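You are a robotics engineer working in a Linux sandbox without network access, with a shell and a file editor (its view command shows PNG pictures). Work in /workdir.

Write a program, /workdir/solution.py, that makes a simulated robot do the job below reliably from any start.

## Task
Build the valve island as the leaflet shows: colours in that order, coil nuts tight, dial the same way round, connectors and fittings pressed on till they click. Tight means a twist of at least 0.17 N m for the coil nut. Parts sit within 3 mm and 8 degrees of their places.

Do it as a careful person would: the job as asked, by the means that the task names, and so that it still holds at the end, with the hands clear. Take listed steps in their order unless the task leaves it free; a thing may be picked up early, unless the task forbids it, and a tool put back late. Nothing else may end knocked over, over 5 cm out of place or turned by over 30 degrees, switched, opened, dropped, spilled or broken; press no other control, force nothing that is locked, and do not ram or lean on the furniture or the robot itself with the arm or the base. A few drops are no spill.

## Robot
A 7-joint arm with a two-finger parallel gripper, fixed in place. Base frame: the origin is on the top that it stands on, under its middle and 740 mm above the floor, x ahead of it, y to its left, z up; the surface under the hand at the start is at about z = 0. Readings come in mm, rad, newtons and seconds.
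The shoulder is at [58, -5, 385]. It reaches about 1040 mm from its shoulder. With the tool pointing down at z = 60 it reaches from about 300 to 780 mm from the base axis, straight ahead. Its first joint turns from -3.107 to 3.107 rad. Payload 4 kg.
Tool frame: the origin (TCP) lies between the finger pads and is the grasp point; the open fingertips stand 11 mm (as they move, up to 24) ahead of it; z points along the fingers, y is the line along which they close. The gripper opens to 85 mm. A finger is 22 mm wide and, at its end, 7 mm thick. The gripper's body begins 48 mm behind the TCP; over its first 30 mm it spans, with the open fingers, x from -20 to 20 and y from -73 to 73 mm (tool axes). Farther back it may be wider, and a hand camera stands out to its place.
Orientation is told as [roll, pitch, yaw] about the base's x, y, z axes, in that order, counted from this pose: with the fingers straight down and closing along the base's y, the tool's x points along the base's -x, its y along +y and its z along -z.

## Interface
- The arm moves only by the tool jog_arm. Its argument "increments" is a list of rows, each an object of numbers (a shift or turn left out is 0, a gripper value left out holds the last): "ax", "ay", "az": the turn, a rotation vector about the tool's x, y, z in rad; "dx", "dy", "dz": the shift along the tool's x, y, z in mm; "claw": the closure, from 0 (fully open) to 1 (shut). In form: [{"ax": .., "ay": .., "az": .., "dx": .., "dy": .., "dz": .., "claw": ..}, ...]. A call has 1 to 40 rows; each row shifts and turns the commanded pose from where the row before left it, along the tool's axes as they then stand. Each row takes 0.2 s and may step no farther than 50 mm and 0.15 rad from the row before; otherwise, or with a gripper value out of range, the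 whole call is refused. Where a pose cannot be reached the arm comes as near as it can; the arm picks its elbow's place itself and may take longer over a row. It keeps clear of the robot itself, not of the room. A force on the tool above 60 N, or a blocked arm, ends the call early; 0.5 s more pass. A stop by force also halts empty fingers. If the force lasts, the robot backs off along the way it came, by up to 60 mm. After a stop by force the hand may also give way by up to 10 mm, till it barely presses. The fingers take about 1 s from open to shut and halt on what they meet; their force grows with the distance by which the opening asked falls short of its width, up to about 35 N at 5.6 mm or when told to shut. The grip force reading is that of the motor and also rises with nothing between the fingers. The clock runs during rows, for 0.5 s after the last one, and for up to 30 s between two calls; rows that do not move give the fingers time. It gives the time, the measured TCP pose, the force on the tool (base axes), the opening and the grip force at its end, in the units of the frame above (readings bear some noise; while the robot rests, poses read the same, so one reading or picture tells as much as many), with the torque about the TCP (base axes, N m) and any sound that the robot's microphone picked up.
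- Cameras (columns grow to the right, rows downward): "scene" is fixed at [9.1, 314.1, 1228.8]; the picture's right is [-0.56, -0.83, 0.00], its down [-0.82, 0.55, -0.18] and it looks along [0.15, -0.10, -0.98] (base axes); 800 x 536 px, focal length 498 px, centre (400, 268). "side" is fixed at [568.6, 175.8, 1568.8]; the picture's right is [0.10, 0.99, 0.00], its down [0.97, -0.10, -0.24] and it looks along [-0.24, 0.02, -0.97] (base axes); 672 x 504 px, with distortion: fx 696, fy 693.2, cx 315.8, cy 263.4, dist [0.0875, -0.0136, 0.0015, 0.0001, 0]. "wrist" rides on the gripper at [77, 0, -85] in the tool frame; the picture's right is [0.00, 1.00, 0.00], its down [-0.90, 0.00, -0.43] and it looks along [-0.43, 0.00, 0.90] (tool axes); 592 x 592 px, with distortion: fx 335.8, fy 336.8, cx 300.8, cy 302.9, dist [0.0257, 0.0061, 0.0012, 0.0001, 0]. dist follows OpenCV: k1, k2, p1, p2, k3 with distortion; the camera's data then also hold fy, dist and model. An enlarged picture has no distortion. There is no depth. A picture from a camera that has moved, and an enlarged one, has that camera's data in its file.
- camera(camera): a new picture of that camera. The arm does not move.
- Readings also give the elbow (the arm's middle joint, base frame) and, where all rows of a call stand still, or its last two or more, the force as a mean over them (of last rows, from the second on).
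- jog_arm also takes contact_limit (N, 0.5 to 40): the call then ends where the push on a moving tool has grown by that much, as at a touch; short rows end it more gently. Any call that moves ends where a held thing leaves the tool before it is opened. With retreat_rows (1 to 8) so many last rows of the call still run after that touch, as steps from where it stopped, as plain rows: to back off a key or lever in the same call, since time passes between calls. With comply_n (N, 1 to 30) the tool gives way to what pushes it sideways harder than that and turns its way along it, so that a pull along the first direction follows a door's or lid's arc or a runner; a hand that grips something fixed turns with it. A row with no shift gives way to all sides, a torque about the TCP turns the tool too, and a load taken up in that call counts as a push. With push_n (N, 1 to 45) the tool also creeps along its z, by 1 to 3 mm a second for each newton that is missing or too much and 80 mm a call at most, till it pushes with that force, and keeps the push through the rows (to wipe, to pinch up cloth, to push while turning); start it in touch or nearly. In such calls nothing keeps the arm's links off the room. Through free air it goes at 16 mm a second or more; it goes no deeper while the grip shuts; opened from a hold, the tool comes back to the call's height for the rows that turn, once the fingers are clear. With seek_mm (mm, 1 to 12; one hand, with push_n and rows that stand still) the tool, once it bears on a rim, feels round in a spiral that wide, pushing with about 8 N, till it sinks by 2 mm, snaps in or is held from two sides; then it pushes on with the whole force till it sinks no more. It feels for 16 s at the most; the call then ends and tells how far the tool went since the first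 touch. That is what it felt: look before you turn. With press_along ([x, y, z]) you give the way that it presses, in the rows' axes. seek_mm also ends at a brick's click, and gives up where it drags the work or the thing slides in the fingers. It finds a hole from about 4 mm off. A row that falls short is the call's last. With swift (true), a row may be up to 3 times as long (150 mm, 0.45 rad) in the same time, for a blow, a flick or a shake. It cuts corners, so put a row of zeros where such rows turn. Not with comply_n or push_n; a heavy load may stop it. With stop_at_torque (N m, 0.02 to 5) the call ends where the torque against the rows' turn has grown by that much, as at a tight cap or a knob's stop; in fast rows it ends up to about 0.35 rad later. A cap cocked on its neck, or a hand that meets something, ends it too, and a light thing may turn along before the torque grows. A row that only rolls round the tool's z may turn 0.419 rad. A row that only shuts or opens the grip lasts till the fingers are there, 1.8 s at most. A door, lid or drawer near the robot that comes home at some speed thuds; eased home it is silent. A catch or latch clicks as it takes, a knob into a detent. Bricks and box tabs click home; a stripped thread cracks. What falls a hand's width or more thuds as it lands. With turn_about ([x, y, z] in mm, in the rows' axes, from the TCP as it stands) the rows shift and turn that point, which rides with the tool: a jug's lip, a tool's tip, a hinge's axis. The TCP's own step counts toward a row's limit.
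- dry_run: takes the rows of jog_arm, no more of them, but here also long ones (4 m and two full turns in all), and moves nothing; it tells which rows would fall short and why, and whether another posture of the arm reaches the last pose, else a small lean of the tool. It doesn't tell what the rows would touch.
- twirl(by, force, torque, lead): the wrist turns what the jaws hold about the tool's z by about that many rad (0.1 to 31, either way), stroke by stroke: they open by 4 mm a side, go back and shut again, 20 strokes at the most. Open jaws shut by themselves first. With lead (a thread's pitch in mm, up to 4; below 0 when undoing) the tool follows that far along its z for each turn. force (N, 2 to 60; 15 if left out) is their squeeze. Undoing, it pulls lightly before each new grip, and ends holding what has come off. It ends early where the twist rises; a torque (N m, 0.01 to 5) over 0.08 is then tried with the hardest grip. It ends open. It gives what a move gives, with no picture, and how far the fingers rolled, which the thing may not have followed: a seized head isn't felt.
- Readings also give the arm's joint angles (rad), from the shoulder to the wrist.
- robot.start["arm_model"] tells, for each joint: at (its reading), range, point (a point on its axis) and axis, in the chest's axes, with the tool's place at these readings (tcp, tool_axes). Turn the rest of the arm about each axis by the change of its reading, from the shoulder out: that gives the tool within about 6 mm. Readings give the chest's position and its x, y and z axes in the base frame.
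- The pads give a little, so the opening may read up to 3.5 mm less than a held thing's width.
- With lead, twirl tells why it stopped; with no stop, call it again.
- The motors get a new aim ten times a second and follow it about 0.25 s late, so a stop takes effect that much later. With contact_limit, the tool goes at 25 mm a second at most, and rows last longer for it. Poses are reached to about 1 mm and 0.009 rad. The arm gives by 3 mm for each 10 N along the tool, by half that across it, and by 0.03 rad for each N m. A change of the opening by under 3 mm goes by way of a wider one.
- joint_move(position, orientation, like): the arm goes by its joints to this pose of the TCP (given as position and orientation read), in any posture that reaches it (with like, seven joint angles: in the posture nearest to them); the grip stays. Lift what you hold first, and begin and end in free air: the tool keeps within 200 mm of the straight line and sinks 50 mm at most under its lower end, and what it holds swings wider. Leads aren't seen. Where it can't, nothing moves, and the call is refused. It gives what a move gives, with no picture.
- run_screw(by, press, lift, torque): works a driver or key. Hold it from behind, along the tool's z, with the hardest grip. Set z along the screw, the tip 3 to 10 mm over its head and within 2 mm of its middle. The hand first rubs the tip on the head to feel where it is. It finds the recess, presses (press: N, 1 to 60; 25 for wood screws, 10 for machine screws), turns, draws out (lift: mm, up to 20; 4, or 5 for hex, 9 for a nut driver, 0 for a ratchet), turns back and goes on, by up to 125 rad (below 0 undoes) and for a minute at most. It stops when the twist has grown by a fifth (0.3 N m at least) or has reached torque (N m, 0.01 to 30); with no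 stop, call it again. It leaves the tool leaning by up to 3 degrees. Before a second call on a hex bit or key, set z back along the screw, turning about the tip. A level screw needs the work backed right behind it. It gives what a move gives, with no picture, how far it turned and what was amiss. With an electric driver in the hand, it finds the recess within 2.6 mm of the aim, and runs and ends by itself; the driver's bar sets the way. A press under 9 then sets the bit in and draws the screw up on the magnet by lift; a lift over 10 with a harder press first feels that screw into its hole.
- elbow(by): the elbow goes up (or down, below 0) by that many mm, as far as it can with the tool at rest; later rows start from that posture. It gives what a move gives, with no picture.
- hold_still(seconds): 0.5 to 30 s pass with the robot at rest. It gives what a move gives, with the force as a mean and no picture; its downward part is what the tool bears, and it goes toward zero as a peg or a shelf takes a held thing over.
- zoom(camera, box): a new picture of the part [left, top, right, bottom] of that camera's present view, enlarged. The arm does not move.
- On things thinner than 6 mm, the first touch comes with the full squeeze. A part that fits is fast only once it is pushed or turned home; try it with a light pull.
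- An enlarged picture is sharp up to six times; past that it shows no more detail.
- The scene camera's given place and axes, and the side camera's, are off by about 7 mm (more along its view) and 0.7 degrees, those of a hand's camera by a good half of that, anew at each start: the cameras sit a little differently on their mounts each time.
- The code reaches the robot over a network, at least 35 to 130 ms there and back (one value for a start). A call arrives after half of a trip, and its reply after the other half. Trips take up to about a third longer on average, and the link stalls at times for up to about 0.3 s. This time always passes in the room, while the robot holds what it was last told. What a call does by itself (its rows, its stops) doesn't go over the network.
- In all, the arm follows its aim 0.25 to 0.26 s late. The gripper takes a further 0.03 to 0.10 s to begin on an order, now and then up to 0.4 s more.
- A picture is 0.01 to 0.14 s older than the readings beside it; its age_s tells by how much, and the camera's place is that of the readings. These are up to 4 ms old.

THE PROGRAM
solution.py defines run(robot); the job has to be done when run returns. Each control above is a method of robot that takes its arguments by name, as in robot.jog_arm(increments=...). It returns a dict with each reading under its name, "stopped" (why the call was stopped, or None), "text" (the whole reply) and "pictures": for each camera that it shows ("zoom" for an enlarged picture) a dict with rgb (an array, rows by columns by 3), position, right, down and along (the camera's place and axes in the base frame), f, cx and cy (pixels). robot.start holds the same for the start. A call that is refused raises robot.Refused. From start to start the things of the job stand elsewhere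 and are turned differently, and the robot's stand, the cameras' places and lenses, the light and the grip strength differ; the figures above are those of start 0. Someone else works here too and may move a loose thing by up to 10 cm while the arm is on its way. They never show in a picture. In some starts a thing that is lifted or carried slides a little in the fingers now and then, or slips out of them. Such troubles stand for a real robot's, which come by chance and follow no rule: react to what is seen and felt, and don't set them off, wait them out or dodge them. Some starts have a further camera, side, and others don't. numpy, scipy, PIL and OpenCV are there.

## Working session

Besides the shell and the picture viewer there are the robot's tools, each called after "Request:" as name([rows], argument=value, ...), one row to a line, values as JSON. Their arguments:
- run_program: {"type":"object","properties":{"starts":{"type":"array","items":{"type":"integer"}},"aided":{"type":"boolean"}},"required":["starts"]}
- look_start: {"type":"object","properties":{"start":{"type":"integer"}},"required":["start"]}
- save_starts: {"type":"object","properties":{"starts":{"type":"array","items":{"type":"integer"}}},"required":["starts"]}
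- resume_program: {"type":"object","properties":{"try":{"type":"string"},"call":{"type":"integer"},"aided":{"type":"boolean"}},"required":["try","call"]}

Start 0 reads:
time: 0.0
position: [512.2, 67.6, 299.9]
orientation: [0.0, 0.0, 0.0]
force: [-0.5, -0.1, 0.1]
ft_torque: [-0.01, 0.0, -0.03]
finger_gap: 85.1
grasp_force: 0.0
joint angles: [-0.466, 0.674, -1.026, 1.609, 0.607, 1.211, 2.456]
elbow: [284.9, -126.6, 715.3]
chest position: [0.1, 0.1, 384.9]
chest axes: [[1.0, 0.0, 0.0], [0.0, 1.0, 0.0], [0.0, 0.0, 1.0]]
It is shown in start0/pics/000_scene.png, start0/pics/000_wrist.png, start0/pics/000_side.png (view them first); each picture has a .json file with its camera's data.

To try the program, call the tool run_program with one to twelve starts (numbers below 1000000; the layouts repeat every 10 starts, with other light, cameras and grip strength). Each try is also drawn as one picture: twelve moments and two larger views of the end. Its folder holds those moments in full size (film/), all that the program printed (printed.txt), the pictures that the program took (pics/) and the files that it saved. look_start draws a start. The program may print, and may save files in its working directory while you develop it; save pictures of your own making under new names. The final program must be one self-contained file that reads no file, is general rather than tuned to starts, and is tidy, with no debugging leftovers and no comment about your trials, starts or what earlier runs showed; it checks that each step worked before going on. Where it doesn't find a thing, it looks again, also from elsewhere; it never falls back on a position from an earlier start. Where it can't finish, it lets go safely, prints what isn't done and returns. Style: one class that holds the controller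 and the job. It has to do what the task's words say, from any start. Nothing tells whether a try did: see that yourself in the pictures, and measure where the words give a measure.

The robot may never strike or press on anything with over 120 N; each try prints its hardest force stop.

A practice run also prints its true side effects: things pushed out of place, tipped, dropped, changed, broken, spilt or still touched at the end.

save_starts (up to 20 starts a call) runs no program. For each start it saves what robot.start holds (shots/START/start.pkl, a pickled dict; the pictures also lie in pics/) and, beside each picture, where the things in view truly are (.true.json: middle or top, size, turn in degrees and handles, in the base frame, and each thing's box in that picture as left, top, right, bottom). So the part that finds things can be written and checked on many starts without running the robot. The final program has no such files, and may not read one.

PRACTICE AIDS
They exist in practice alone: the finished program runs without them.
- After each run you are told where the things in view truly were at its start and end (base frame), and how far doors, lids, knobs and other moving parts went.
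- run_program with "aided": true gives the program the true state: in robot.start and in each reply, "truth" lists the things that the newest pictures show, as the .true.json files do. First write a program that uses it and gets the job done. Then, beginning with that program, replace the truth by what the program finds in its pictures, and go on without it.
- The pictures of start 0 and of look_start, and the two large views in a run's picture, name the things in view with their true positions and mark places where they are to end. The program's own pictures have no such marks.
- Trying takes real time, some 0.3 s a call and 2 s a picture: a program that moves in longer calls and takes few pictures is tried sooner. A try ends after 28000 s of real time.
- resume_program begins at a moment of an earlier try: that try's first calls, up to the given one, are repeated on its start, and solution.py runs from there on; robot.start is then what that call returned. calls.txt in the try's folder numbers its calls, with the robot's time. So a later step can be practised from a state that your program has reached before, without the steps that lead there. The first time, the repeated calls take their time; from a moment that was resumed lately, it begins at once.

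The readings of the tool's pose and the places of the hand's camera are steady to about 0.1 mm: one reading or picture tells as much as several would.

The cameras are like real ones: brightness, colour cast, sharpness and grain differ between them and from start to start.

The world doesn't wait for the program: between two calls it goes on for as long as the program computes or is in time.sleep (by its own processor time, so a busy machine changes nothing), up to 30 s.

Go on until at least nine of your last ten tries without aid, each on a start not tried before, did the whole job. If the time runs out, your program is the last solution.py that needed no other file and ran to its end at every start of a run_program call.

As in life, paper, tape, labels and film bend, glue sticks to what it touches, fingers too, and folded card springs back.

```bash
cd /workdir; ls -laR . | head -50; for f in start0/pics/*.json; do echo $f; cat $f; echo; done; nproc; free -g; python3 -c "import cv2, numpy, scipy; print(cv2.__version__, numpy.__version__, scipy.__version__)"; pip list 2>/dev/null
```

```text
.:
total 16
drwxr-xr-x  4 agent agent 4096 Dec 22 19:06 .
drwxr-xr-x 22 root  root  4096 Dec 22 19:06 ..
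drwxr-xr-x  2 agent agent 4096 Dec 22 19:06 pics
drwxr-xr-x  3 agent agent 4096 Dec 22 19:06 start0

./pics:
total 8
drwxr-xr-x 2 agent agent 4096 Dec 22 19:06 .
drwxr-xr-x 4 agent agent 4096 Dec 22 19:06 ..

./start0:
total 12
drwxr-xr-x 3 agent agent 4096 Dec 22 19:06 .
drwxr-xr-x 4 agent agent 4096 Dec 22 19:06 ..
drwxr-xr-x 2 agent agent 4096 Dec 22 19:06 pics

./start0/pics:
total 1320
drwxr-xr-x 2 agent agent   4096 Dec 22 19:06 .
drwxr-xr-x 3 agent agent   4096 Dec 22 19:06 ..
-rw-r--r-- 1 agent agent    195 Jan  1  1970 000_scene.json
-rw-r--r-- 1 agent agent 538198 Jan  1  1970 000_scene.png
-rw-r--r-- 1 agent agent    270 Jan  1  1970 000_side.json
-rw-r--r-- 1 agent agent 399197 Jan  1  1970 000_side.png
-rw-r--r-- 1 agent agent    268 Jan  1  1970 000_wrist.json
-rw-r--r-- 1 agent agent 386047 Jan  1  1970 000_wrist.png
start0/pics/000_scene.json
{"position": [9.1, 314.1, 1228.8], "right": [-0.5573, -0.8303, 0.0], "down": [-0.8168, 0.5482, -0.1797], "along": [0.1492, -0.1002, -0.9837], "f": 497.8, "cx": 400.0, "cy": 268.0, "age_s": 0.032}
start0/pics/000_side.json
{"position": [568.6, 175.8, 1568.8], "right": [0.101, 0.9949, 0.0], "down": [0.9664, -0.0981, -0.2377], "along": [-0.2365, 0.024, -0.9713], "f": 696.0, "cx": 315.8, "cy": 263.4, "fy": 693.2, "dist": [0.0875, -0.0136, 0.0015, 0.0001, 0], "model": "radial", "age_s": 0.03}
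start0/pics/000_wrist.json
{"position": [436.7, 68.0, 384.7], "right": [-0.0006, 1.0, 0.0014], "down": [0.9021, -0.0001, 0.4316], "along": [0.4316, 0.0015, -0.9021], "f": 335.8, "cx": 300.8, "cy": 302.9, "fy": 336.8, "dist": [0.0257, 0.0061, 0.0012, 0.0001, 0], "model": "radial", "age_s": 0.02}
2
               total        used        free      shared  buff/cache   available
Mem:               3           0           3           0           0           3
Swap:              0           0           0
4.12.0 2.3.5 1.16.1
```

View /workdir/start0/pics/000_scene.png

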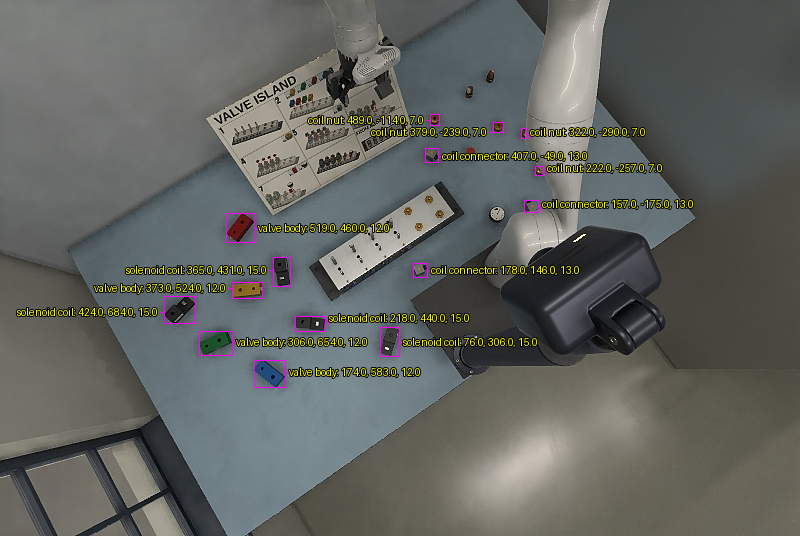

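View /workdir/start0/pics/000_wrist.png

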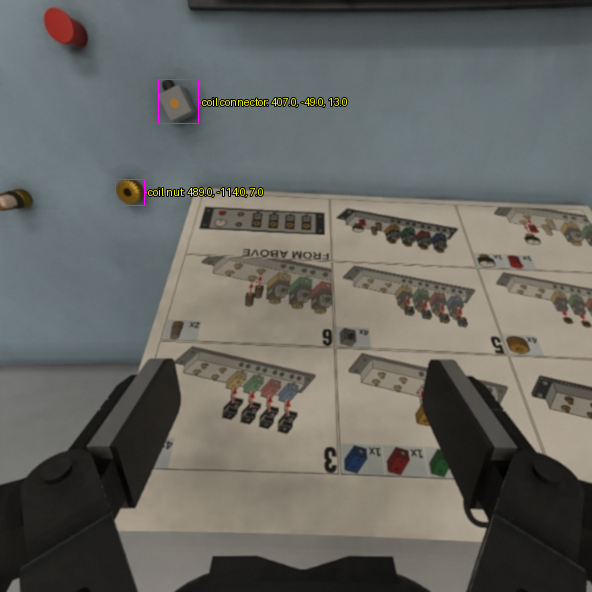

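View /workdir/start0/pics/000_side.png

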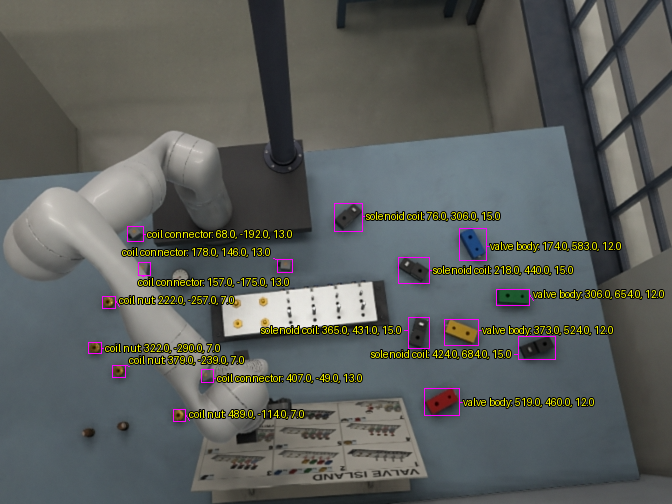

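Request:
save_starts(starts=[0,1,2,3,4,5,6,7,8,9,10,11,12,13,14,15,16,17,18,19])

```text
shots/0: start.pkl, pics/000_scene.true.json, pics/000_wrist.true.json, pics/000_side.true.json
shots/1: start.pkl, pics/000_scene.true.json, pics/000_wrist.true.json, pics/000_side.true.json
shots/2: start.pkl, pics/000_scene.true.json, pics/000_wrist.true.json, pics/000_side.true.json
shots/3: start.pkl, pics/000_scene.true.json, pics/000_wrist.true.json, pics/000_side.true.json
shots/4: start.pkl, pics/000_scene.true.json, pics/000_wrist.true.json, pics/000_side.true.json
shots/5: start.pkl, pics/000_scene.true.json, pics/000_wrist.true.json, pics/000_side.true.json
shots/6: start.pkl, pics/000_scene.true.json, pics/000_wrist.true.json, pics/000_side.true.json
shots/7: start.pkl, pics/000_scene.true.json, pics/000_wrist.true.json, pics/000_side.true.json
shots/8: start.pkl, pics/000_scene.true.json, pics/000_wrist.true.json, pics/000_side.true.json
shots/9: start.pkl, pics/000_scene.true.json, pics/000_wrist.true.json, pics/000_side.true.json
shots/10: start.pkl, pics/000_scene.true.json, pics/000_wrist.true.json, pics/000_side.true.json
shots/11: start.pkl, pics/000_scene.true.json, pics/000_wrist.true.json, pics/000_side.true.json
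shots/12: start.pkl, pics/000_scene.true.json, pics/000_wrist.true.json, pics/000_side.true.json
shots/13: start.pkl, pics/000_scene.true.json, pics/000_wrist.true.json, pics/000_side.true.json
shots/14: start.pkl, pics/000_scene.true.json, pics/000_wrist.true.json, pics/000_side.true.json
shots/15: start.pkl, pics/000_scene.true.json, pics/000_wrist.true.json, pics/000_side.true.json
shots/16: start.pkl, pics/000_scene.true.json, pics/000_wrist.true.json, pics/000_side.true.json
shots/17: start.pkl, pics/000_scene.true.json, pics/000_wrist.true.json, pics/000_side.true.json
shots/18: start.pkl, pics/000_scene.true.json, pics/000_wrist.true.json, pics/000_side.true.json
shots/19: start.pkl, pics/000_scene.true.json, pics/000_wrist.true.json, pics/000_side.true.json
```

```bash
cd /workdir; ls shots/0 shots/0/pics; cat shots/0/pics/000_scene.true.json; echo; python3 -c "
import pickle
s=pickle.load(open('shots/0/start.pkl','rb'))
for k,v in s.items():
    if k=='pictures':
        for c,p in v.items(): print(c,{a:(b if a!='rgb' else b.shape) for a,b in p.items()})
    else: print(k,repr(v))
"
```

```text
shots/0:
pics
start.pkl

shots/0/pics:
000_scene.json
000_scene.png
000_scene.true.json
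000_side.json
000_side.png
000_side.true.json
000_wrist.json
000_wrist.png
000_wrist.true.json
{"time_s": 0.0, "things": [{"name": "valve body", "centre": [174.0, 583.0, 12.0], "size": [30.0, 68.0, 24.0], "yaw": 109.0, "tilt": 0, "foot_top_z": [0.0, 24.0], "box": [254, 360, 285, 387]}, {"name": "solenoid coil", "centre": [76.0, 306.0, 15.0], "size": [28.0, 64.0, 30.0], "yaw": -141.0, "tilt": 0, "foot_top_z": [0.0, 30.0], "box": [380, 327, 399, 356]}, {"name": "valve body", "centre": [519.0, 460.0, 12.0], "size": [30.0, 68.0, 24.0], "yaw": -158.0, "tilt": 0, "foot_top_z": [0.0, 24.0], "box": [226, 213, 254, 242]}, {"name": "solenoid coil", "centre": [365.0, 431.0, 15.0], "size": [28.0, 64.0, 30.0], "yaw": -114.0, "tilt": 0, "foot_top_z": [0.0, 30.0], "box": [273, 257, 290, 286]}, {"name": "valve body", "centre": [306.0, 654.0, 12.0], "size": [30.0, 68.0, 24.0], "yaw": 171.0, "tilt": 0, "foot_top_z": [0.0, 24.0], "box": [199, 331, 232, 355]}, {"name": "solenoid coil", "centre": [218.0, 440.0, 15.0], "size": [28.0, 64.0, 30.0], "yaw": -40.0, "tilt": 0, "foot_top_z": [0.0, 30.0], "box": [295, 316, 325, 331]}, {"name": "valve body", "centre": [373.0, 524.0, 12.0], "size": [30.0, 68.0, 24.0], "yaw": -28.0, "tilt": 0, "foot_top_z": [0.0, 24.0], "box": [232, 282, 262, 298]}, {"name": "solenoid coil", "centre": [424.0, 684.0, 15.0], "size": [28.0, 64.0, 30.0], "yaw": 15.0, "tilt": 0, "foot_top_z": [0.0, 30.0], "box": [164, 296, 195, 323]}, {"name": "coil nut", "centre": [379.0, -239.0, 7.0], "size": [24.0, 24.0, 14.0], "yaw": 104.0, "tilt": 0, "foot_top_z": [0.0, 14.0], "box": [493, 122, 503, 132]}, {"name": "coil connector", "centre": [178.0, 146.0, 13.0], "size": [22.0, 30.0, 26.0], "yaw": -12.0, "tilt": 0, "foot_top_z": [0.0, 26.0], "box": [413, 263, 427, 277]}, {"name": "coil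 nut", "centre": [489.0, -114.0, 7.0], "size": [24.0, 24.0, 14.0], "yaw": -155.0, "tilt": 0, "foot_top_z": [0.0, 14.0], "box": [430, 114, 439, 125]}, {"name": "coil connector", "centre": [68.0, -192.0, 13.0], "size": [22.0, 30.0, 26.0], "yaw": 30.0, "tilt": 0, "foot_top_z": [0.0, 26.0]}, {"name": "coil nut", "centre": [222.0, -257.0, 7.0], "size": [24.0, 24.0, 14.0], "yaw": 163.0, "tilt": 0, "foot_top_z": [0.0, 14.0], "box": [535, 166, 543, 175]}, {"name": "coil connector", "centre": [407.0, -49.0, 13.0], "size": [22.0, 30.0, 26.0], "yaw": -68.0, "tilt": 0, "foot_top_z": [0.0, 26.0], "box": [425, 148, 438, 162]}, {"name": "coil nut", "centre": [322.0, -290.0, 7.0], "size": [24.0, 24.0, 14.0], "yaw": 68.0, "tilt": 0, "foot_top_z": [0.0, 14.0], "box": [521, 128, 526, 138]}, {"name": "coil connector", "centre": [157.0, -175.0, 13.0], "size": [22.0, 30.0, 26.0], "yaw": 78.0, "tilt": 0, "foot_top_z": [0.0, 26.0], "box": [524, 200, 538, 212]}]}
stopped None
text 'time: 0.0\nposition: [512.2, 67.6, 299.9]\norientation: [0.0, 0.0, 0.0]\nforce: [-0.5, -0.1, 0.1]\nft_torque: [-0.01, 0.0, -0.03]\nfinger_gap: 85.1\ngrasp_force: 0.0\njoint angles: [-0.466, 0.674, -1.026, 1.609, 0.607, 1.211, 2.456]\nelbow: [284.9, -126.6, 715.3]\nchest position: [0.1, 0.1, 384.9]\nchest axes: [[1.0, 0.0, 0.0], [0.0, 1.0, 0.0], [0.0, 0.0, 1.0]]'
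time 0.0
position [512.2, 67.6, 299.9]
orientation [0.0, 0.0, 0.0]
force [-0.5, -0.1, 0.1]
ft_torque [-0.01, 0.0, -0.03]
finger_gap 85.1
grasp_force 0.0
joint angles [-0.466, 0.674, -1.026, 1.609, 0.607, 1.211, 2.456]
elbow [284.9, -126.6, 715.3]
chest position [0.1, 0.1, 384.9]
chest axes [[1.0, 0.0, 0.0], [0.0, 1.0, 0.0], [0.0, 0.0, 1.0]]
scene {'position': array([   9.1,  314.1, 1228.8]), 'right': array([-0.5573, -0.8303,  0.    ]), 'down': array([-0.8168,  0.5482, -0.1797]), 'along': array([ 0.1492, -0.1002, -0.9837]), 'f': 497.8, 'cx': 400.0, 'cy': 268.0, 'age_s': 0.032, 'rgb': (536, 800, 3)}
wrist {'position': array([436.7,  68. , 384.7]), 'right': array([-6.0e-04,  1.0e+00,  1.4e-03]), 'down': array([ 9.021e-01, -1.000e-04,  4.316e-01]), 'along': array([ 0.4316,  0.0015, -0.9021]), 'f': 335.8, 'cx': 300.8, 'cy': 302.9, 'fy': 336.8, 'dist': array([0.0257, 0.0061, 0.0012, 0.0001, 0.    ]), 'model': 'radial', 'age_s': 0.02, 'rgb': (592, 592, 3)}
side {'position': array([ 568.6,  175.8, 1568.8]), 'right': array([0.101 , 0.9949, 0.    ]), 'down': array([ 0.9664, -0.0981, -0.2377]), 'along': array([-0.2365,  0.024 , -0.9713]), 'f': 696.0, 'cx': 315.8, 'cy': 263.4, 'fy': 693.2, 'dist': array([ 0.0875, -0.0136,  0.0015,  0.0001,  0.    ]), 'model': 'radial', 'age_s': 0.03, 'rgb': (504, 672, 3)}
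arm_model {'at': [-0.46688, 0.67422, -1.02695, 1.60867, 0.60772, 1.21039, 2.45603], 'range': [[-3.05433, 3.05433], [-2.19911, 2.19911], [-3.05433, 3.05433], [0.03491, 2.53073], [-3.05433, 3.05433], [-2.04204, 2.04204], [-3.05433, 3.05433]], 'point': [[60.0, 0.0, -128.3], [57.6, -4.8, 0.0], [172.0, -69.6, 164.4], [287.0, -123.8, 332.1], [435.6, 4.5, 262.1], [512.3, 67.4, 224.8], [512.2, 67.5, 57.3]], 'axis': [[0.0, 0.0, 1.0], [0.4501, 0.893, 0.0], [-0.5575, 0.281, -0.7812], [-0.3641, 0.763, 0.5342], [-0.7245, -0.5924, 0.3524], [-0.6331, 0.7741, -0.0002], [-0.0003, 0.0, 1.0]], 'slides': [False, False, False, False, False, False, False], 'tcp': [512.2, 67.5, -84.7], 'tool_axes': [[-1.0, -0.0001, -0.0003], [-0.0001, 1.0, 0.0], [0.0003, 0.0, -1.0]]}
```

```bash
cd /workdir; python3 -c "
import pickle,cv2,numpy as np
ims=[]
for i in range(10):
    s=pickle.load(open(f'shots/{i}/start.pkl','rb'))
    p=s['pictures']
    print(i,s['position'],s['orientation'],s.get('chest position'),{c:(v['rgb'].shape,v['f'],v['position']) for c,v in p.items()})
    im=cv2.resize(p['scene']['rgb'][...,::-1],(800,536))
    ims.append(im)
cv2.imwrite('m1.png',np.vstack([np.hstack(ims[0:2]),np.hstack(ims[2:4]),np.hstack(ims[4:6])]))
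cv2.imwrite('m2.png',np.vstack([np.hstack(ims[6:8]),np.hstack(ims[8:10])]))
"
```

```text
0 [512.2, 67.6, 299.9] [0.0, 0.0, 0.0] [0.1, 0.1, 384.9] {'scene': ((536, 800, 3), 497.8, array([   9.1,  314.1, 1228.8])), 'wrist': ((592, 592, 3), 335.8, array([436.7,  68. , 384.7])), 'side': ((504, 672, 3), 696.0, array([ 568.6,  175.8, 1568.8]))}
1 [465.5, -196.9, 361.6] [0.0, -0.001, 0.0] [0.0, -0.2, 384.9] {'scene': ((536, 800, 3), 568.3, array([-257.1,  633.5, 1012.6])), 'wrist': ((592, 592, 3), 335.8, array([ 389. , -195.8,  446. ])), 'side': ((504, 672, 3), 696.0, array([-135. ,   57.7, 1591.9]))}
2 [517.5, 166.6, 305.1] [0.0, 0.0, 0.0] [-0.0, -0.1, 384.9] {'scene': ((536, 800, 3), 624.0, array([-299.9,  788.6,  850.4])), 'wrist': ((592, 592, 3), 335.8, array([439.5, 166.4, 389.7])), 'side': ((504, 672, 3), 693.3, array([-258.6,   59.1, 1531.7]))}
3 [503.5, 236.3, 320.5] [0.0, 0.0, 0.0] [-0.2, 0.0, 384.9] {'scene': ((536, 800, 3), 467.5, array([ 575.6, -679.8,  977.2])), 'wrist': ((592, 592, 3), 335.8, array([428.7, 236.7, 403.2])), 'side': ((504, 672, 3), 502.9, array([-182.8, -683.2,  977.5]))}
4 [483.2, 248.2, 325.8] [0.0, 0.0, 0.0] [0.0, -0.2, 384.8] {'scene': ((536, 800, 3), 638.5, array([-282.8, -481.8,  923.6])), 'wrist': ((592, 592, 3), 335.8, array([407.3, 247.5, 410.5])), 'side': ((504, 672, 3), 531.2, array([  7.7, 680.9, 976.5]))}
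5 [454.9, 297.3, 351.8] [0.0, 0.0, 0.0] [0.1, -0.1, 384.8] {'scene': ((536, 800, 3), 268.1, array([ 220.3, -496. ,  707.9])), 'wrist': ((592, 592, 3), 335.8, array([378.6, 296.4, 436.7])), 'side': ((504, 672, 3), 469.5, array([ 300.5,   82.6, 1269.9]))}
6 [534.6, -97.3, 296.5] [0.0, 0.0, 0.0] [-0.0, 0.1, 384.8] {'scene': ((536, 800, 3), 610.4, array([-119.6, -124. , 1208.4])), 'wrist': ((592, 592, 3), 335.8, array([458.1, -98.1, 381.3])), 'side': ((504, 672, 3), 519.1, array([ 419. , -535.4, 1532.9]))}
7 [435.5, 148.4, 365.3] [0.0, -0.002, 0.0] [-0.1, 0.1, 384.7] {'scene': ((536, 800, 3), 500.0, array([ -75.2,  732.2, 1035.2])), 'wrist': ((592, 592, 3), 335.8, array([359.7, 149.2, 450.2])), 'side': ((504, 672, 3), 445.4, array([ 349.1, -382.1, 1035.1]))}
8 [436.8, 143.6, 381.8] [0.0, 0.0, 0.0] [0.1, 0.0, 384.7] {'scene': ((536, 800, 3), 736.3, array([-330. ,   51.3, 1534.6])), 'wrist': ((592, 592, 3), 335.8, array([359.3, 142.5, 466.5])), 'side': ((504, 672, 3), 622.1, array([ 532.9,  -97.2, 1591.3]))}
9 [334.2, 315.9, 383.4] [0.0, 0.0, 0.0] [-0.1, 0.0, 384.7] {'scene': ((536, 800, 3), 736.3, array([-406.4,  755.8, 1305.7])), 'wrist': ((592, 592, 3), 335.8, array([257.5, 316.8, 468.2])), 'side': ((504, 672, 3), 433.0, array([ 452.5,  737. , 1035.5]))}
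```

View /workdir/m1.png

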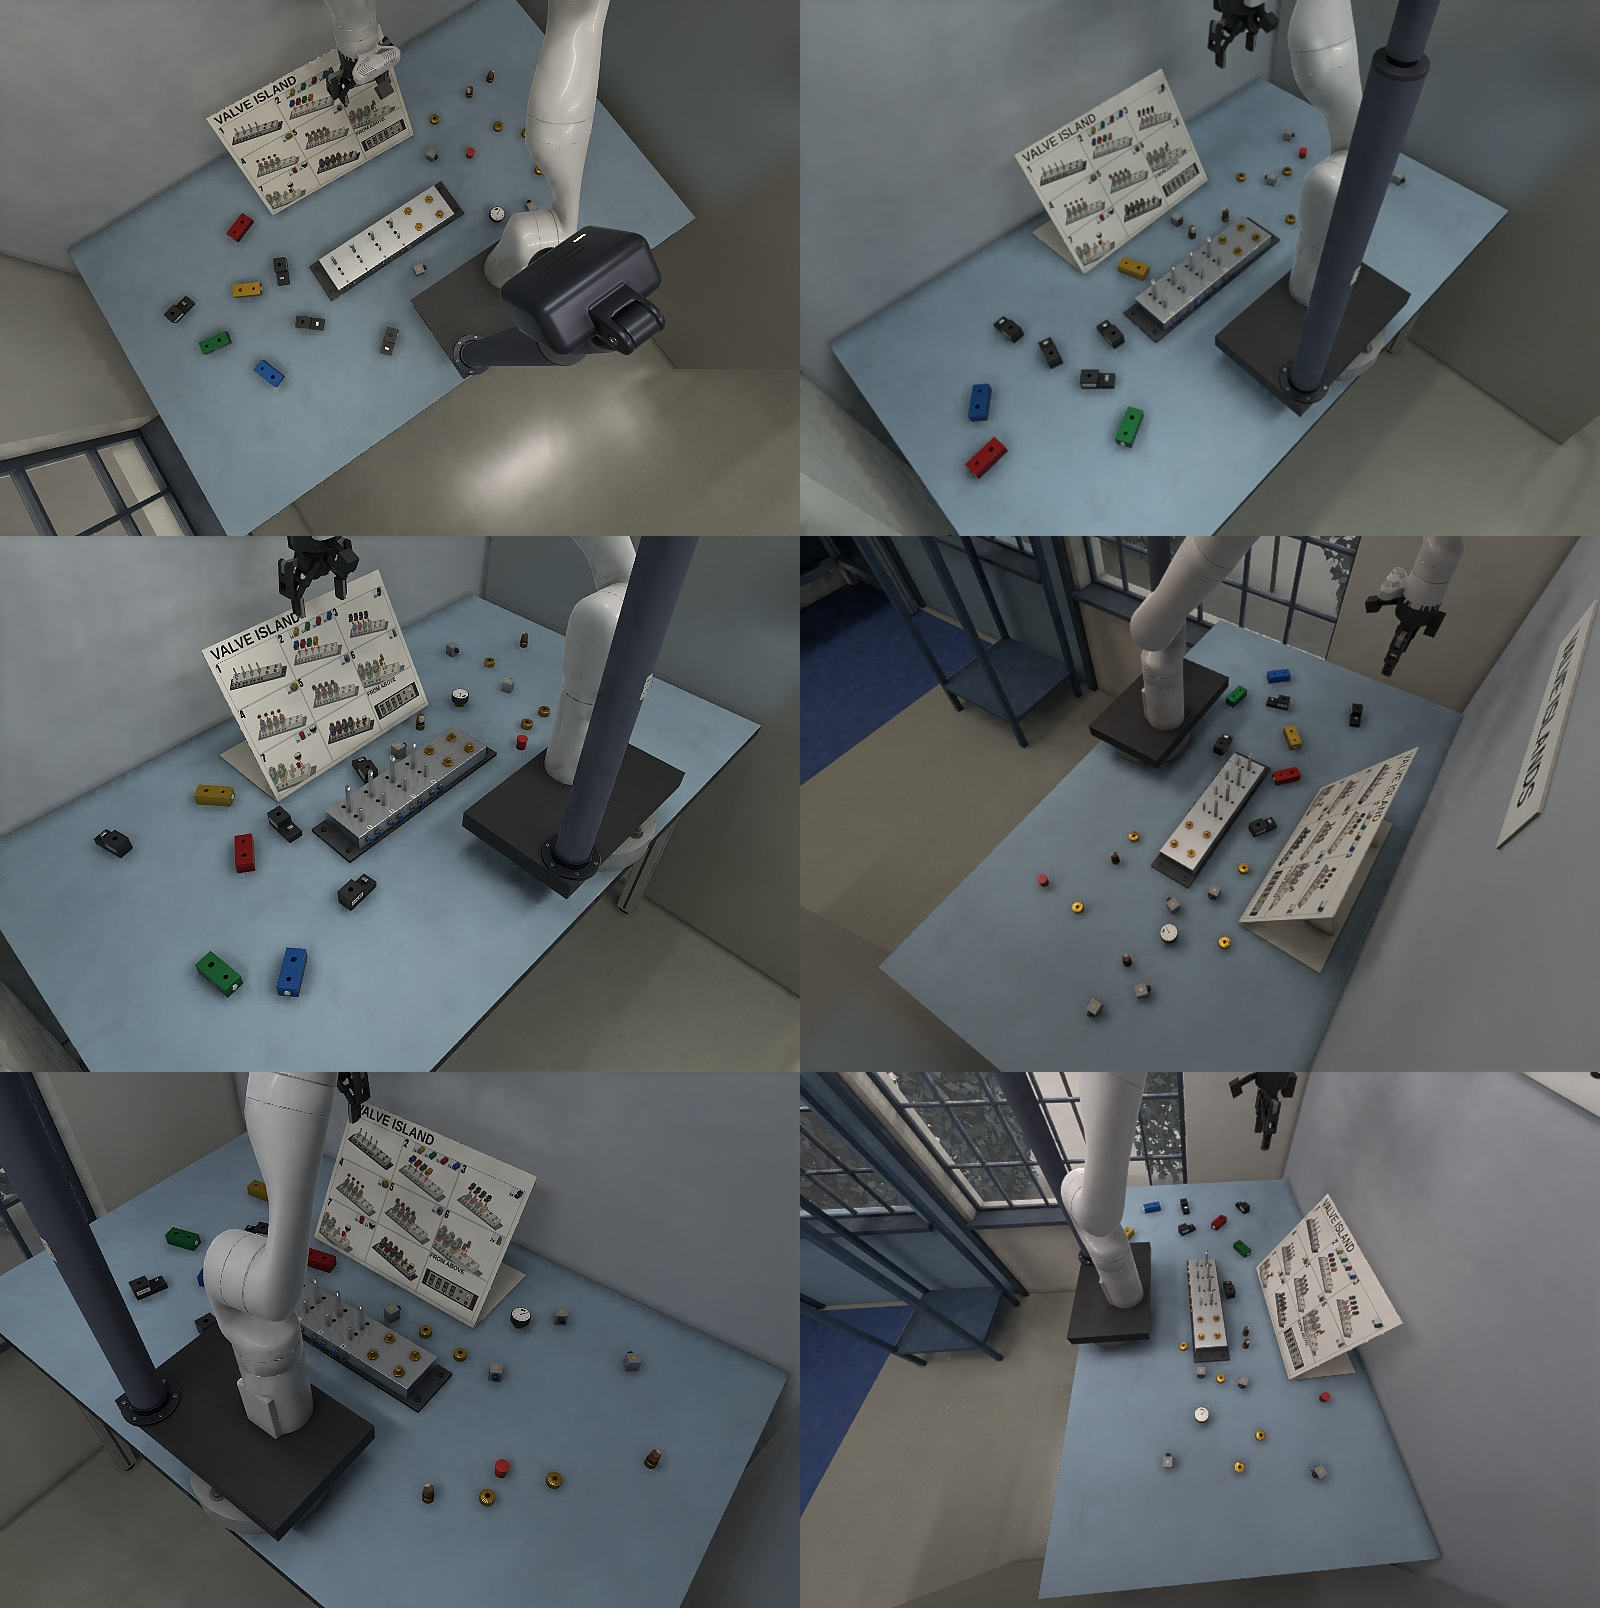

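View /workdir/m2.png

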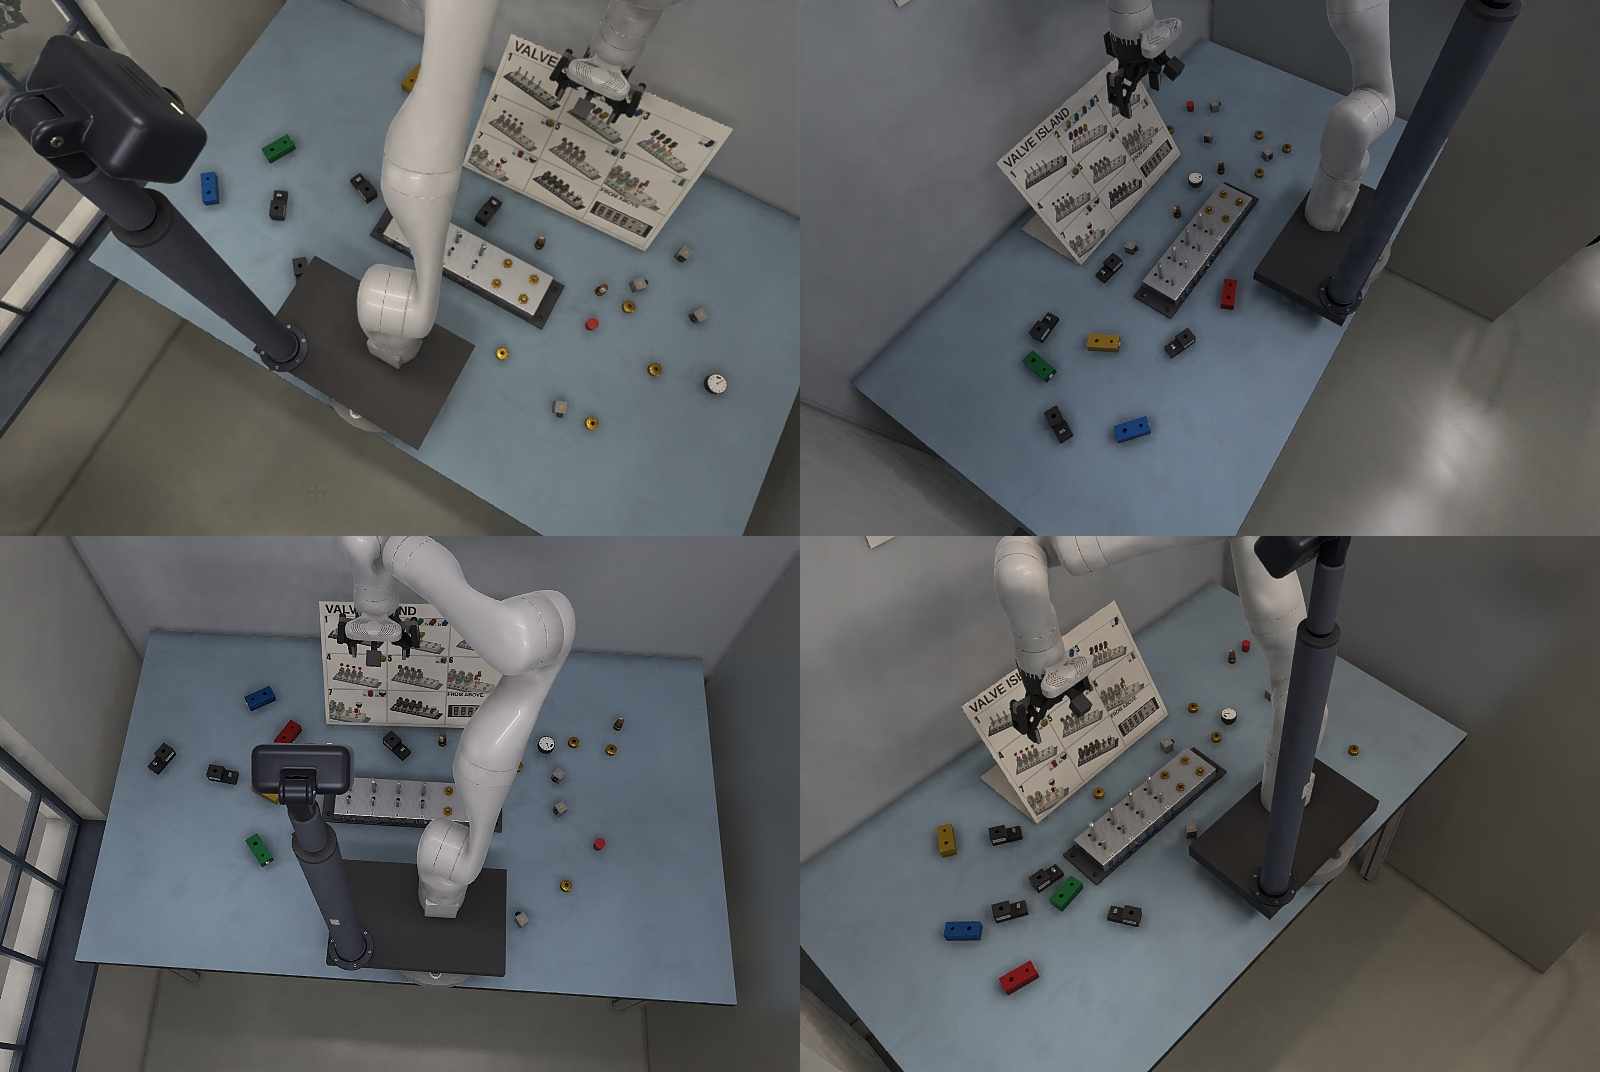

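```bash
cd /workdir; python3 -c "
import json,glob,pickle
for i in list(range(10))+[10,11]:
    seen={}
    for f in glob.glob(f'shots/{i}/pics/*.true.json'):
        for t in json.load(open(f))['things']:
            seen[(t['name'],tuple(t['centre']))]=t
    print(i,len(seen))
    for n in sorted(set(k[0] for k in seen)):
        print('   ',n,[(int(t['centre'][0]),int(t['centre'][1]),int(t['yaw'])) for k,t in seen.items() if k[0]==n],[t['size'] for k,t in seen.items() if k[0]==n][0])
for i in range(20):
    s=pickle.load(open(f'shots/{i}/start.pkl','rb'))
    print(i,s['position'],s['joint angles'],list(s['pictures']),s['arm_model']['point'][0])
"
```

```text
0 16
    coil connector [(178, 146, -12), (68, -192, 30), (407, -49, -68), (157, -175, 78)] [22.0, 30.0, 26.0]
    coil nut [(379, -239, 104), (489, -114, -155), (222, -257, 163), (322, -290, 68)] [24.0, 24.0, 14.0]
    solenoid coil [(76, 306, -141), (365, 431, -114), (218, 440, -40), (424, 684, 15)] [28.0, 64.0, 30.0]
    valve body [(174, 583, 109), (519, 460, -158), (306, 654, 171), (373, 524, -28)] [30.0, 68.0, 24.0]
1 16
    coil connector [(463, -438, -63), (448, 3, -91), (385, -266, 114), (147, -501, -95)] [22.0, 30.0, 26.0]
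    coil nut [(168, -311, -113), (447, -222, 135), (260, -196, 133), (376, -324, -31)] [24.0, 24.0, 14.0]
    solenoid coil [(477, 467, 96), (250, 409, -45), (317, 323, 85), (369, 438, 76)] [28.0, 64.0, 30.0]
    valve body [(373, 597, 51), (271, 647, -174), (133, 429, -152), (413, 178, 111)] [30.0, 68.0, 24.0]
2 16
    bronze silencer [(408, 17, 118)] [19.0, 19.0, 34.0]
    coil connector [(363, -226, 16), (546, -243, -93), (378, 108, -3)] [22.0, 30.0, 26.0]
    coil nut [(250, -146, -127), (456, -272, -129), (250, -208, -76), (115, -276, -43)] [24.0, 24.0, 14.0]
    solenoid coil [(377, 400, -92), (179, 403, 6), (559, 639, 104), (386, 197, 72)] [28.0, 64.0, 30.0]
    valve body [(136, 571, -140), (375, 488, 57), (208, 649, -83), (529, 447, -50)] [30.0, 68.0, 24.0]
3 16
    coil connector [(395, -313, 6), (384, -559, 138), (333, -383, -111), (323, -638, 3)] [22.0, 30.0, 26.0]
    coil nut [(421, -223, -54), (163, -497, 102), (160, -290, -49), (470, -392, 23)] [24.0, 24.0, 14.0]
    solenoid coil [(247, 291, -74), (192, 71, -175), (406, -101, 147), (458, 361, 20)] [28.0, 64.0, 30.0]
    valve body [(199, 392, 133), (386, 63, -42), (133, 248, 173), (343, 189, 43)] [30.0, 68.0, 24.0]
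4 16
    coil connector [(573, -219, -54), (388, 42, 74), (558, -371, 129), (381, -193, -61)] [22.0, 30.0, 26.0]
    coil nut [(390, -33, 97), (383, -116, 163), (173, -309, -89), (262, -377, 36)] [24.0, 24.0, 14.0]
    solenoid coil [(158, 293, 79), (145, 473, 73), (396, 421, -159), (335, 334, 125)] [28.0, 64.0, 30.0]
    valve body [(241, 381, 27), (410, 257, -167), (281, 530, 16), (505, 519, -171)] [30.0, 68.0, 24.0]
5 16
    coil connector [(254, -219, -6), (503, -484, -65), (159, -431, 176), (363, -256, -24)] [22.0, 30.0, 26.0]
    coil nut [(325, -459, -172), (209, -127, 149), (388, -392, 132), (307, -235, -35)] [24.0, 24.0, 14.0]
    solenoid coil [(246, 516, 9), (482, 501, -155), (370, 75, -175), (247, 383, 119)] [28.0, 64.0, 30.0]
    valve body [(111, 525, -78), (373, 409, -42), (443, 257, 31), (14, 363, -31)] [30.0, 68.0, 24.0]
6 16
    coil connector [(415, -358, 48), (514, -409, -101), (111, -326, -68), (409, -482, -124)] [22.0, 30.0, 26.0]
    coil nut [(363, -359, 140), (153, -183, 18), (273, -453, 111), (120, -390, 85)] [24.0, 24.0, 14.0]
    solenoid coil [(406, -20, 84), (91, 242, -50), (198, 370, 116), (321, 235, 156)] [28.0, 64.0, 30.0]
    valve body [(155, 518, 129), (407, 92, 61), (308, 442, 64), (609, 272, 83)] [30.0, 68.0, 24.0]
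7 16
    coil connector [(416, 270, -79), (505, -252, -35), (286, -166, -115), (456, -134, -157)] [22.0, 30.0, 26.0]
    coil nut [(258, -221, -125), (278, -103, -59), (567, -105, 120), (347, -225, 31)] [24.0, 24.0, 14.0]
    solenoid coil [(185, 409, 160), (290, 680, -114), (455, 536, 6), (428, 345, 174)] [28.0, 64.0, 30.0]
    valve body [(162, 608, -40), (159, 249, 24), (403, 611, -95), (322, 496, -61)] [30.0, 68.0, 24.0]
8 16
    coil connector [(373, -252, -126), (393, -90, 155), (293, -254, -143), (43, -171, 125)] [22.0, 30.0, 26.0]
    coil nut [(122, -268, 59), (397, -162, -177), (452, -377, -173), (466, -292, -116)] [24.0, 24.0, 14.0]
    solenoid coil [(428, 115, -41), (184, 300, 131), (331, 503, -7), (361, 651, -120)] [28.0, 64.0, 30.0]
    valve body [(533, 447, -149), (441, 368, 60), (157, 395, -52), (299, 399, 153)] [30.0, 68.0, 24.0]
9 16
    bronze silencer [(466, -307, -39)] [19.0, 19.0, 34.0]
    coil connector [(179, 148, -128), (310, -277, -102), (383, 9, -9)] [22.0, 30.0, 26.0]
    coil nut [(63, -276, 16), (402, 211, 124), (424, -118, -134), (321, -87, -91)] [24.0, 24.0, 14.0]
    solenoid coil [(462, 420, -31), (142, 379, 120), (320, 429, -5), (314, 527, -29)] [28.0, 64.0, 30.0]
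    valve body [(346, 618, 134), (191, 603, -13), (262, 424, 8), (542, 514, 60)] [30.0, 68.0, 24.0]
10 16
    coil connector [(178, 146, -12), (68, -192, 30), (407, -49, -68), (157, -175, 78)] [22.0, 30.0, 26.0]
    coil nut [(379, -239, 104), (489, -114, -155), (222, -257, 163), (322, -290, 68)] [24.0, 24.0, 14.0]
    solenoid coil [(76, 306, -141), (365, 431, -114), (218, 440, -40), (424, 684, 15)] [28.0, 64.0, 30.0]
    valve body [(174, 583, 109), (519, 460, -158), (306, 654, 171), (373, 524, -28)] [30.0, 68.0, 24.0]
11 16
    coil connector [(463, -438, -63), (448, 3, -91), (385, -266, 114), (147, -501, -95)] [22.0, 30.0, 26.0]
    coil nut [(168, -311, -113), (447, -222, 135), (260, -196, 133), (376, -324, -31)] [24.0, 24.0, 14.0]
    solenoid coil [(477, 467, 96), (250, 409, -45), (317, 323, 85), (369, 438, 76)] [28.0, 64.0, 30.0]
    valve body [(373, 597, 51), (271, 647, -174), (133, 429, -152), (413, 178, 111)] [30.0, 68.0, 24.0]
0 [512.2, 67.6, 299.9] [-0.466, 0.674, -1.026, 1.609, 0.607, 1.211, 2.456] ['scene', 'wrist', 'side'] [60.0, 0.0, -128.3]
1 [465.5, -196.9, 361.6] [-0.04, 0.407, 0.606, 1.553, -0.239, 1.255, -2.459] ['scene', 'wrist', 'side'] [60.0, 0.0, -128.3]
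2 [517.5, 166.6, 305.1] [-0.101, 0.627, -0.752, 1.499, 0.445, 1.192, 2.421] ['scene', 'wrist', 'side'] [60.0, 0.0, -128.3]
3 [503.5, 236.3, 320.5] [0.159, 0.592, -0.555, 1.417, 0.318, 1.22, 2.395] ['scene', 'wrist', 'side'] [60.0, 0.0, -128.3]
4 [483.2, 248.2, 325.8] [0.208, 0.555, -0.524, 1.452, 0.286, 1.211, 2.374] ['scene', 'wrist', 'side'] [60.0, 0.0, -128.3]
5 [454.9, 297.3, 351.8] [0.532, 0.492, -0.178, 1.395, 0.087, 1.262, 2.424] ['scene', 'wrist', 'side'] [60.0, 0.0, -128.3]
6 [534.6, -97.3, 296.5] [0.328, 0.621, 0.878, 1.564, -0.503, 1.196, -2.498] ['scene', 'wrist', 'side'] [60.0, 0.0, -128.3]
7 [435.5, 148.4, 365.3] [-0.25, 0.393, -0.874, 1.66, 0.314, 1.237, 2.45] ['scene', 'wrist', 'side'] [60.0, 0.0, -128.3]
8 [436.8, 143.6, 381.8] [-0.36, 0.435, -1.051, 1.62, 0.387, 1.314, 2.391] ['scene', 'wrist', 'side'] [60.0, 0.0, -128.3]
9 [334.2, 315.9, 383.4] [0.796, 0.288, -0.077, 1.592, 0.023, 1.262, 2.265] ['scene', 'wrist', 'side'] [60.0, 0.0, -128.3]
10 [358.4, 417.5, 313.3] [0.888, 0.562, -0.098, 1.4, 0.056, 1.183, 2.149] ['scene', 'wrist', 'side'] [60.0, 0.0, -128.3]
11 [478.0, 263.5, 283.6] [0.325, 0.581, -0.38, 1.517, 0.232, 1.087, 2.386] ['scene', 'wrist', 'side'] [60.0, 0.0, -128.3]
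12 [464.9, 43.3, 331.8] [-0.552, 0.471, -0.949, 1.717, 0.414, 1.168, 2.628] ['scene', 'wrist', 'side'] [60.0, 0.0, -128.3]
13 [508.5, 86.7, 333.7] [-0.382, 0.585, -0.93, 1.55, 0.483, 1.253, 2.52] ['scene', 'wrist', 'side'] [60.0, 0.0, -128.3]
14 [499.0, -229.4, 305.7] [-0.164, 0.553, 0.515, 1.499, -0.286, 1.164, -2.414] ['scene', 'wrist', 'side'] [60.0, 0.0, -128.3]
15 [423.7, -198.1, 385.0] [-0.049, 0.298, 0.606, 1.62, -0.176, 1.278, -2.456] ['scene', 'wrist', 'side'] [60.0, 0.0, -128.3]
16 [369.1, -371.1, 375.9] [-0.688, 0.443, 0.3, 1.398, -0.131, 1.319, -2.149] ['scene', 'wrist', 'side'] [60.0, 0.0, -128.3]
17 [146.9, 435.7, 349.9] [1.278, 0.377, -0.133, 1.578, 0.052, 1.189, 1.721] ['scene', 'wrist', 'side'] [60.0, 0.0, -128.3]
18 [283.6, 342.9, 346.3] [0.916, 0.302, -0.096, 1.702, 0.031, 1.14, 2.121] ['scene', 'wrist', 'side'] [60.0, 0.0, -128.3]
19 [497.1, -101.8, 298.4] [0.372, 0.553, 0.927, 1.688, -0.48, 1.145, -2.454] ['scene', 'wrist', 'side'] [60.0, 0.0, -128.3]
```

Request:
look_start(start=2)

```text
time: 0.0
position: [517.5, 166.6, 305.1]
orientation: [0.0, 0.0, 0.0]
force: [0.9, -0.9, 0.5]
ft_torque: [0.06, 0.01, 0.0]
finger_gap: 85.3
grasp_force: 0.2
joint angles: [-0.101, 0.627, -0.752, 1.499, 0.445, 1.192, 2.421]
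elbow: [300.0, -29.8, 730.0]
chest position: [-0.0, -0.1, 384.9]
chest axes: [[1.0, -0.0002, 0.0], [0.0002, 1.0, 0.0], [0.0, 0.0, 1.0]]
pictures: runs/002_start2/pics/000_scene.png, runs/002_start2/pics/000_wrist.png, runs/002_start2/pics/000_side.png
```

```bash
mkdir -p /workdir/dev; cd /workdir; cat > dev/base0.py <<'EOF'
import numpy as np, cv2, time, pickle
from scipy.spatial.transform import Rotation as Rot
R0=np.diag([-1.,1.,-1.])
def rot_of(rpy): return Rot.from_euler('xyz',rpy).as_matrix()@R0
def rpy_of(R): return Rot.from_matrix(R@R0).as_euler('xyz')
def down(yaw,pitch=0,roll=0): return Rot.from_euler('xyz',[roll,pitch,yaw]).as_matrix()@R0
class B:
    def __init__(s,robot):
        s.r=robot; s.last=robot.start
        s.p=np.array(robot.start['position'],float); s.R=rot_of(robot.start['orientation']); s.n=0
    def show(s,tag=''):
        l=s.last
        print(tag,'t',l['time'],l['position'],l['orientation'],'F',l['force'],'T',l['ft_torque'],'gap',l['finger_gap'],l['grasp_force'],'q',l['joint angles'],l['stopped'],list(l.get('pictures',{})))
    def sync(s):
        s.p=np.array(s.last['position'],float); s.R=rot_of(s.last['orientation'])
    def rows(s,p,R,step=45,astep=0.14):
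        p=np.array(p,float)
        rv=Rot.from_matrix(s.R.T@R).as_rotvec()
        n=max(1,int(np.ceil(np.linalg.norm(p-s.p)/step)),int(np.ceil(np.linalg.norm(rv)/astep)))
        rows=[];Rk=s.R
        for k in range(n):
            d=Rk.T@(p-s.p)/n
            rows.append(dict(dx=d[0],dy=d[1],dz=d[2],ax=rv[0]/n,ay=rv[1]/n,az=rv[2]/n))
            Rk=Rk@Rot.from_rotvec(rv/n).as_matrix()
        return [{k:float(v) for k,v in r.items()} for r in rows]
    def go(s,p,R=None,step=45,**kw):
        R=s.R if R is None else R
        rows=s.rows(p,R,step)
        for i in range(0,len(rows),40):
            s.last=s.r.jog_arm(increments=rows[i:i+40],**kw)
        s.p=np.array(p,float); s.R=R
        if s.last['stopped']: s.sync()
        return s.last
    def claw(s,c):
        s.last=s.r.jog_arm(increments=[dict(claw=c)]); return s.last
    def pic(s,name,cam='wrist',box=None):
        if box is None: o=s.r.camera(camera=cam); p=o['pictures'][cam]
        else: o=s.r.zoom(camera=cam,box=list(box)); p=o['pictures']['zoom']
        p=dict(p); p['tcp']=s.last['position']; p['ori']=s.last['orientation']
        pickle.dump(p,open(name+'.pkl','wb'))
        print(name,{k:(v if k!='rgb' else v.shape) for k,v in p.items()}, [k for k in o if k!='pictures'])
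        return p
EOF
cat dev/base0.py > solution.py; cat >> solution.py <<'EOF'
def run(robot):
    b=B(robot)
    print(robot.start.get('truth'))
    print([m for m in dir(robot) if not m.startswith('_')])
    b.go([430,130,330],down(0,-0.3)); b.show(); print(b.last['text'])
    b.pic('a')
    b.pic('b',box=[100,50,500,450])
    b.go([420,130,250],down(0,0.0)); b.show()
    b.pic('c')
    b.go([330,130,250],down(0,0.0)); b.show()
    b.pic('d')
    b.pic('e',box=[0,100,296,396])
    b.pic('f',box=[296,100,592,396])
    print(b.last.get('truth'))
EOF
```

```text
(no output)
```

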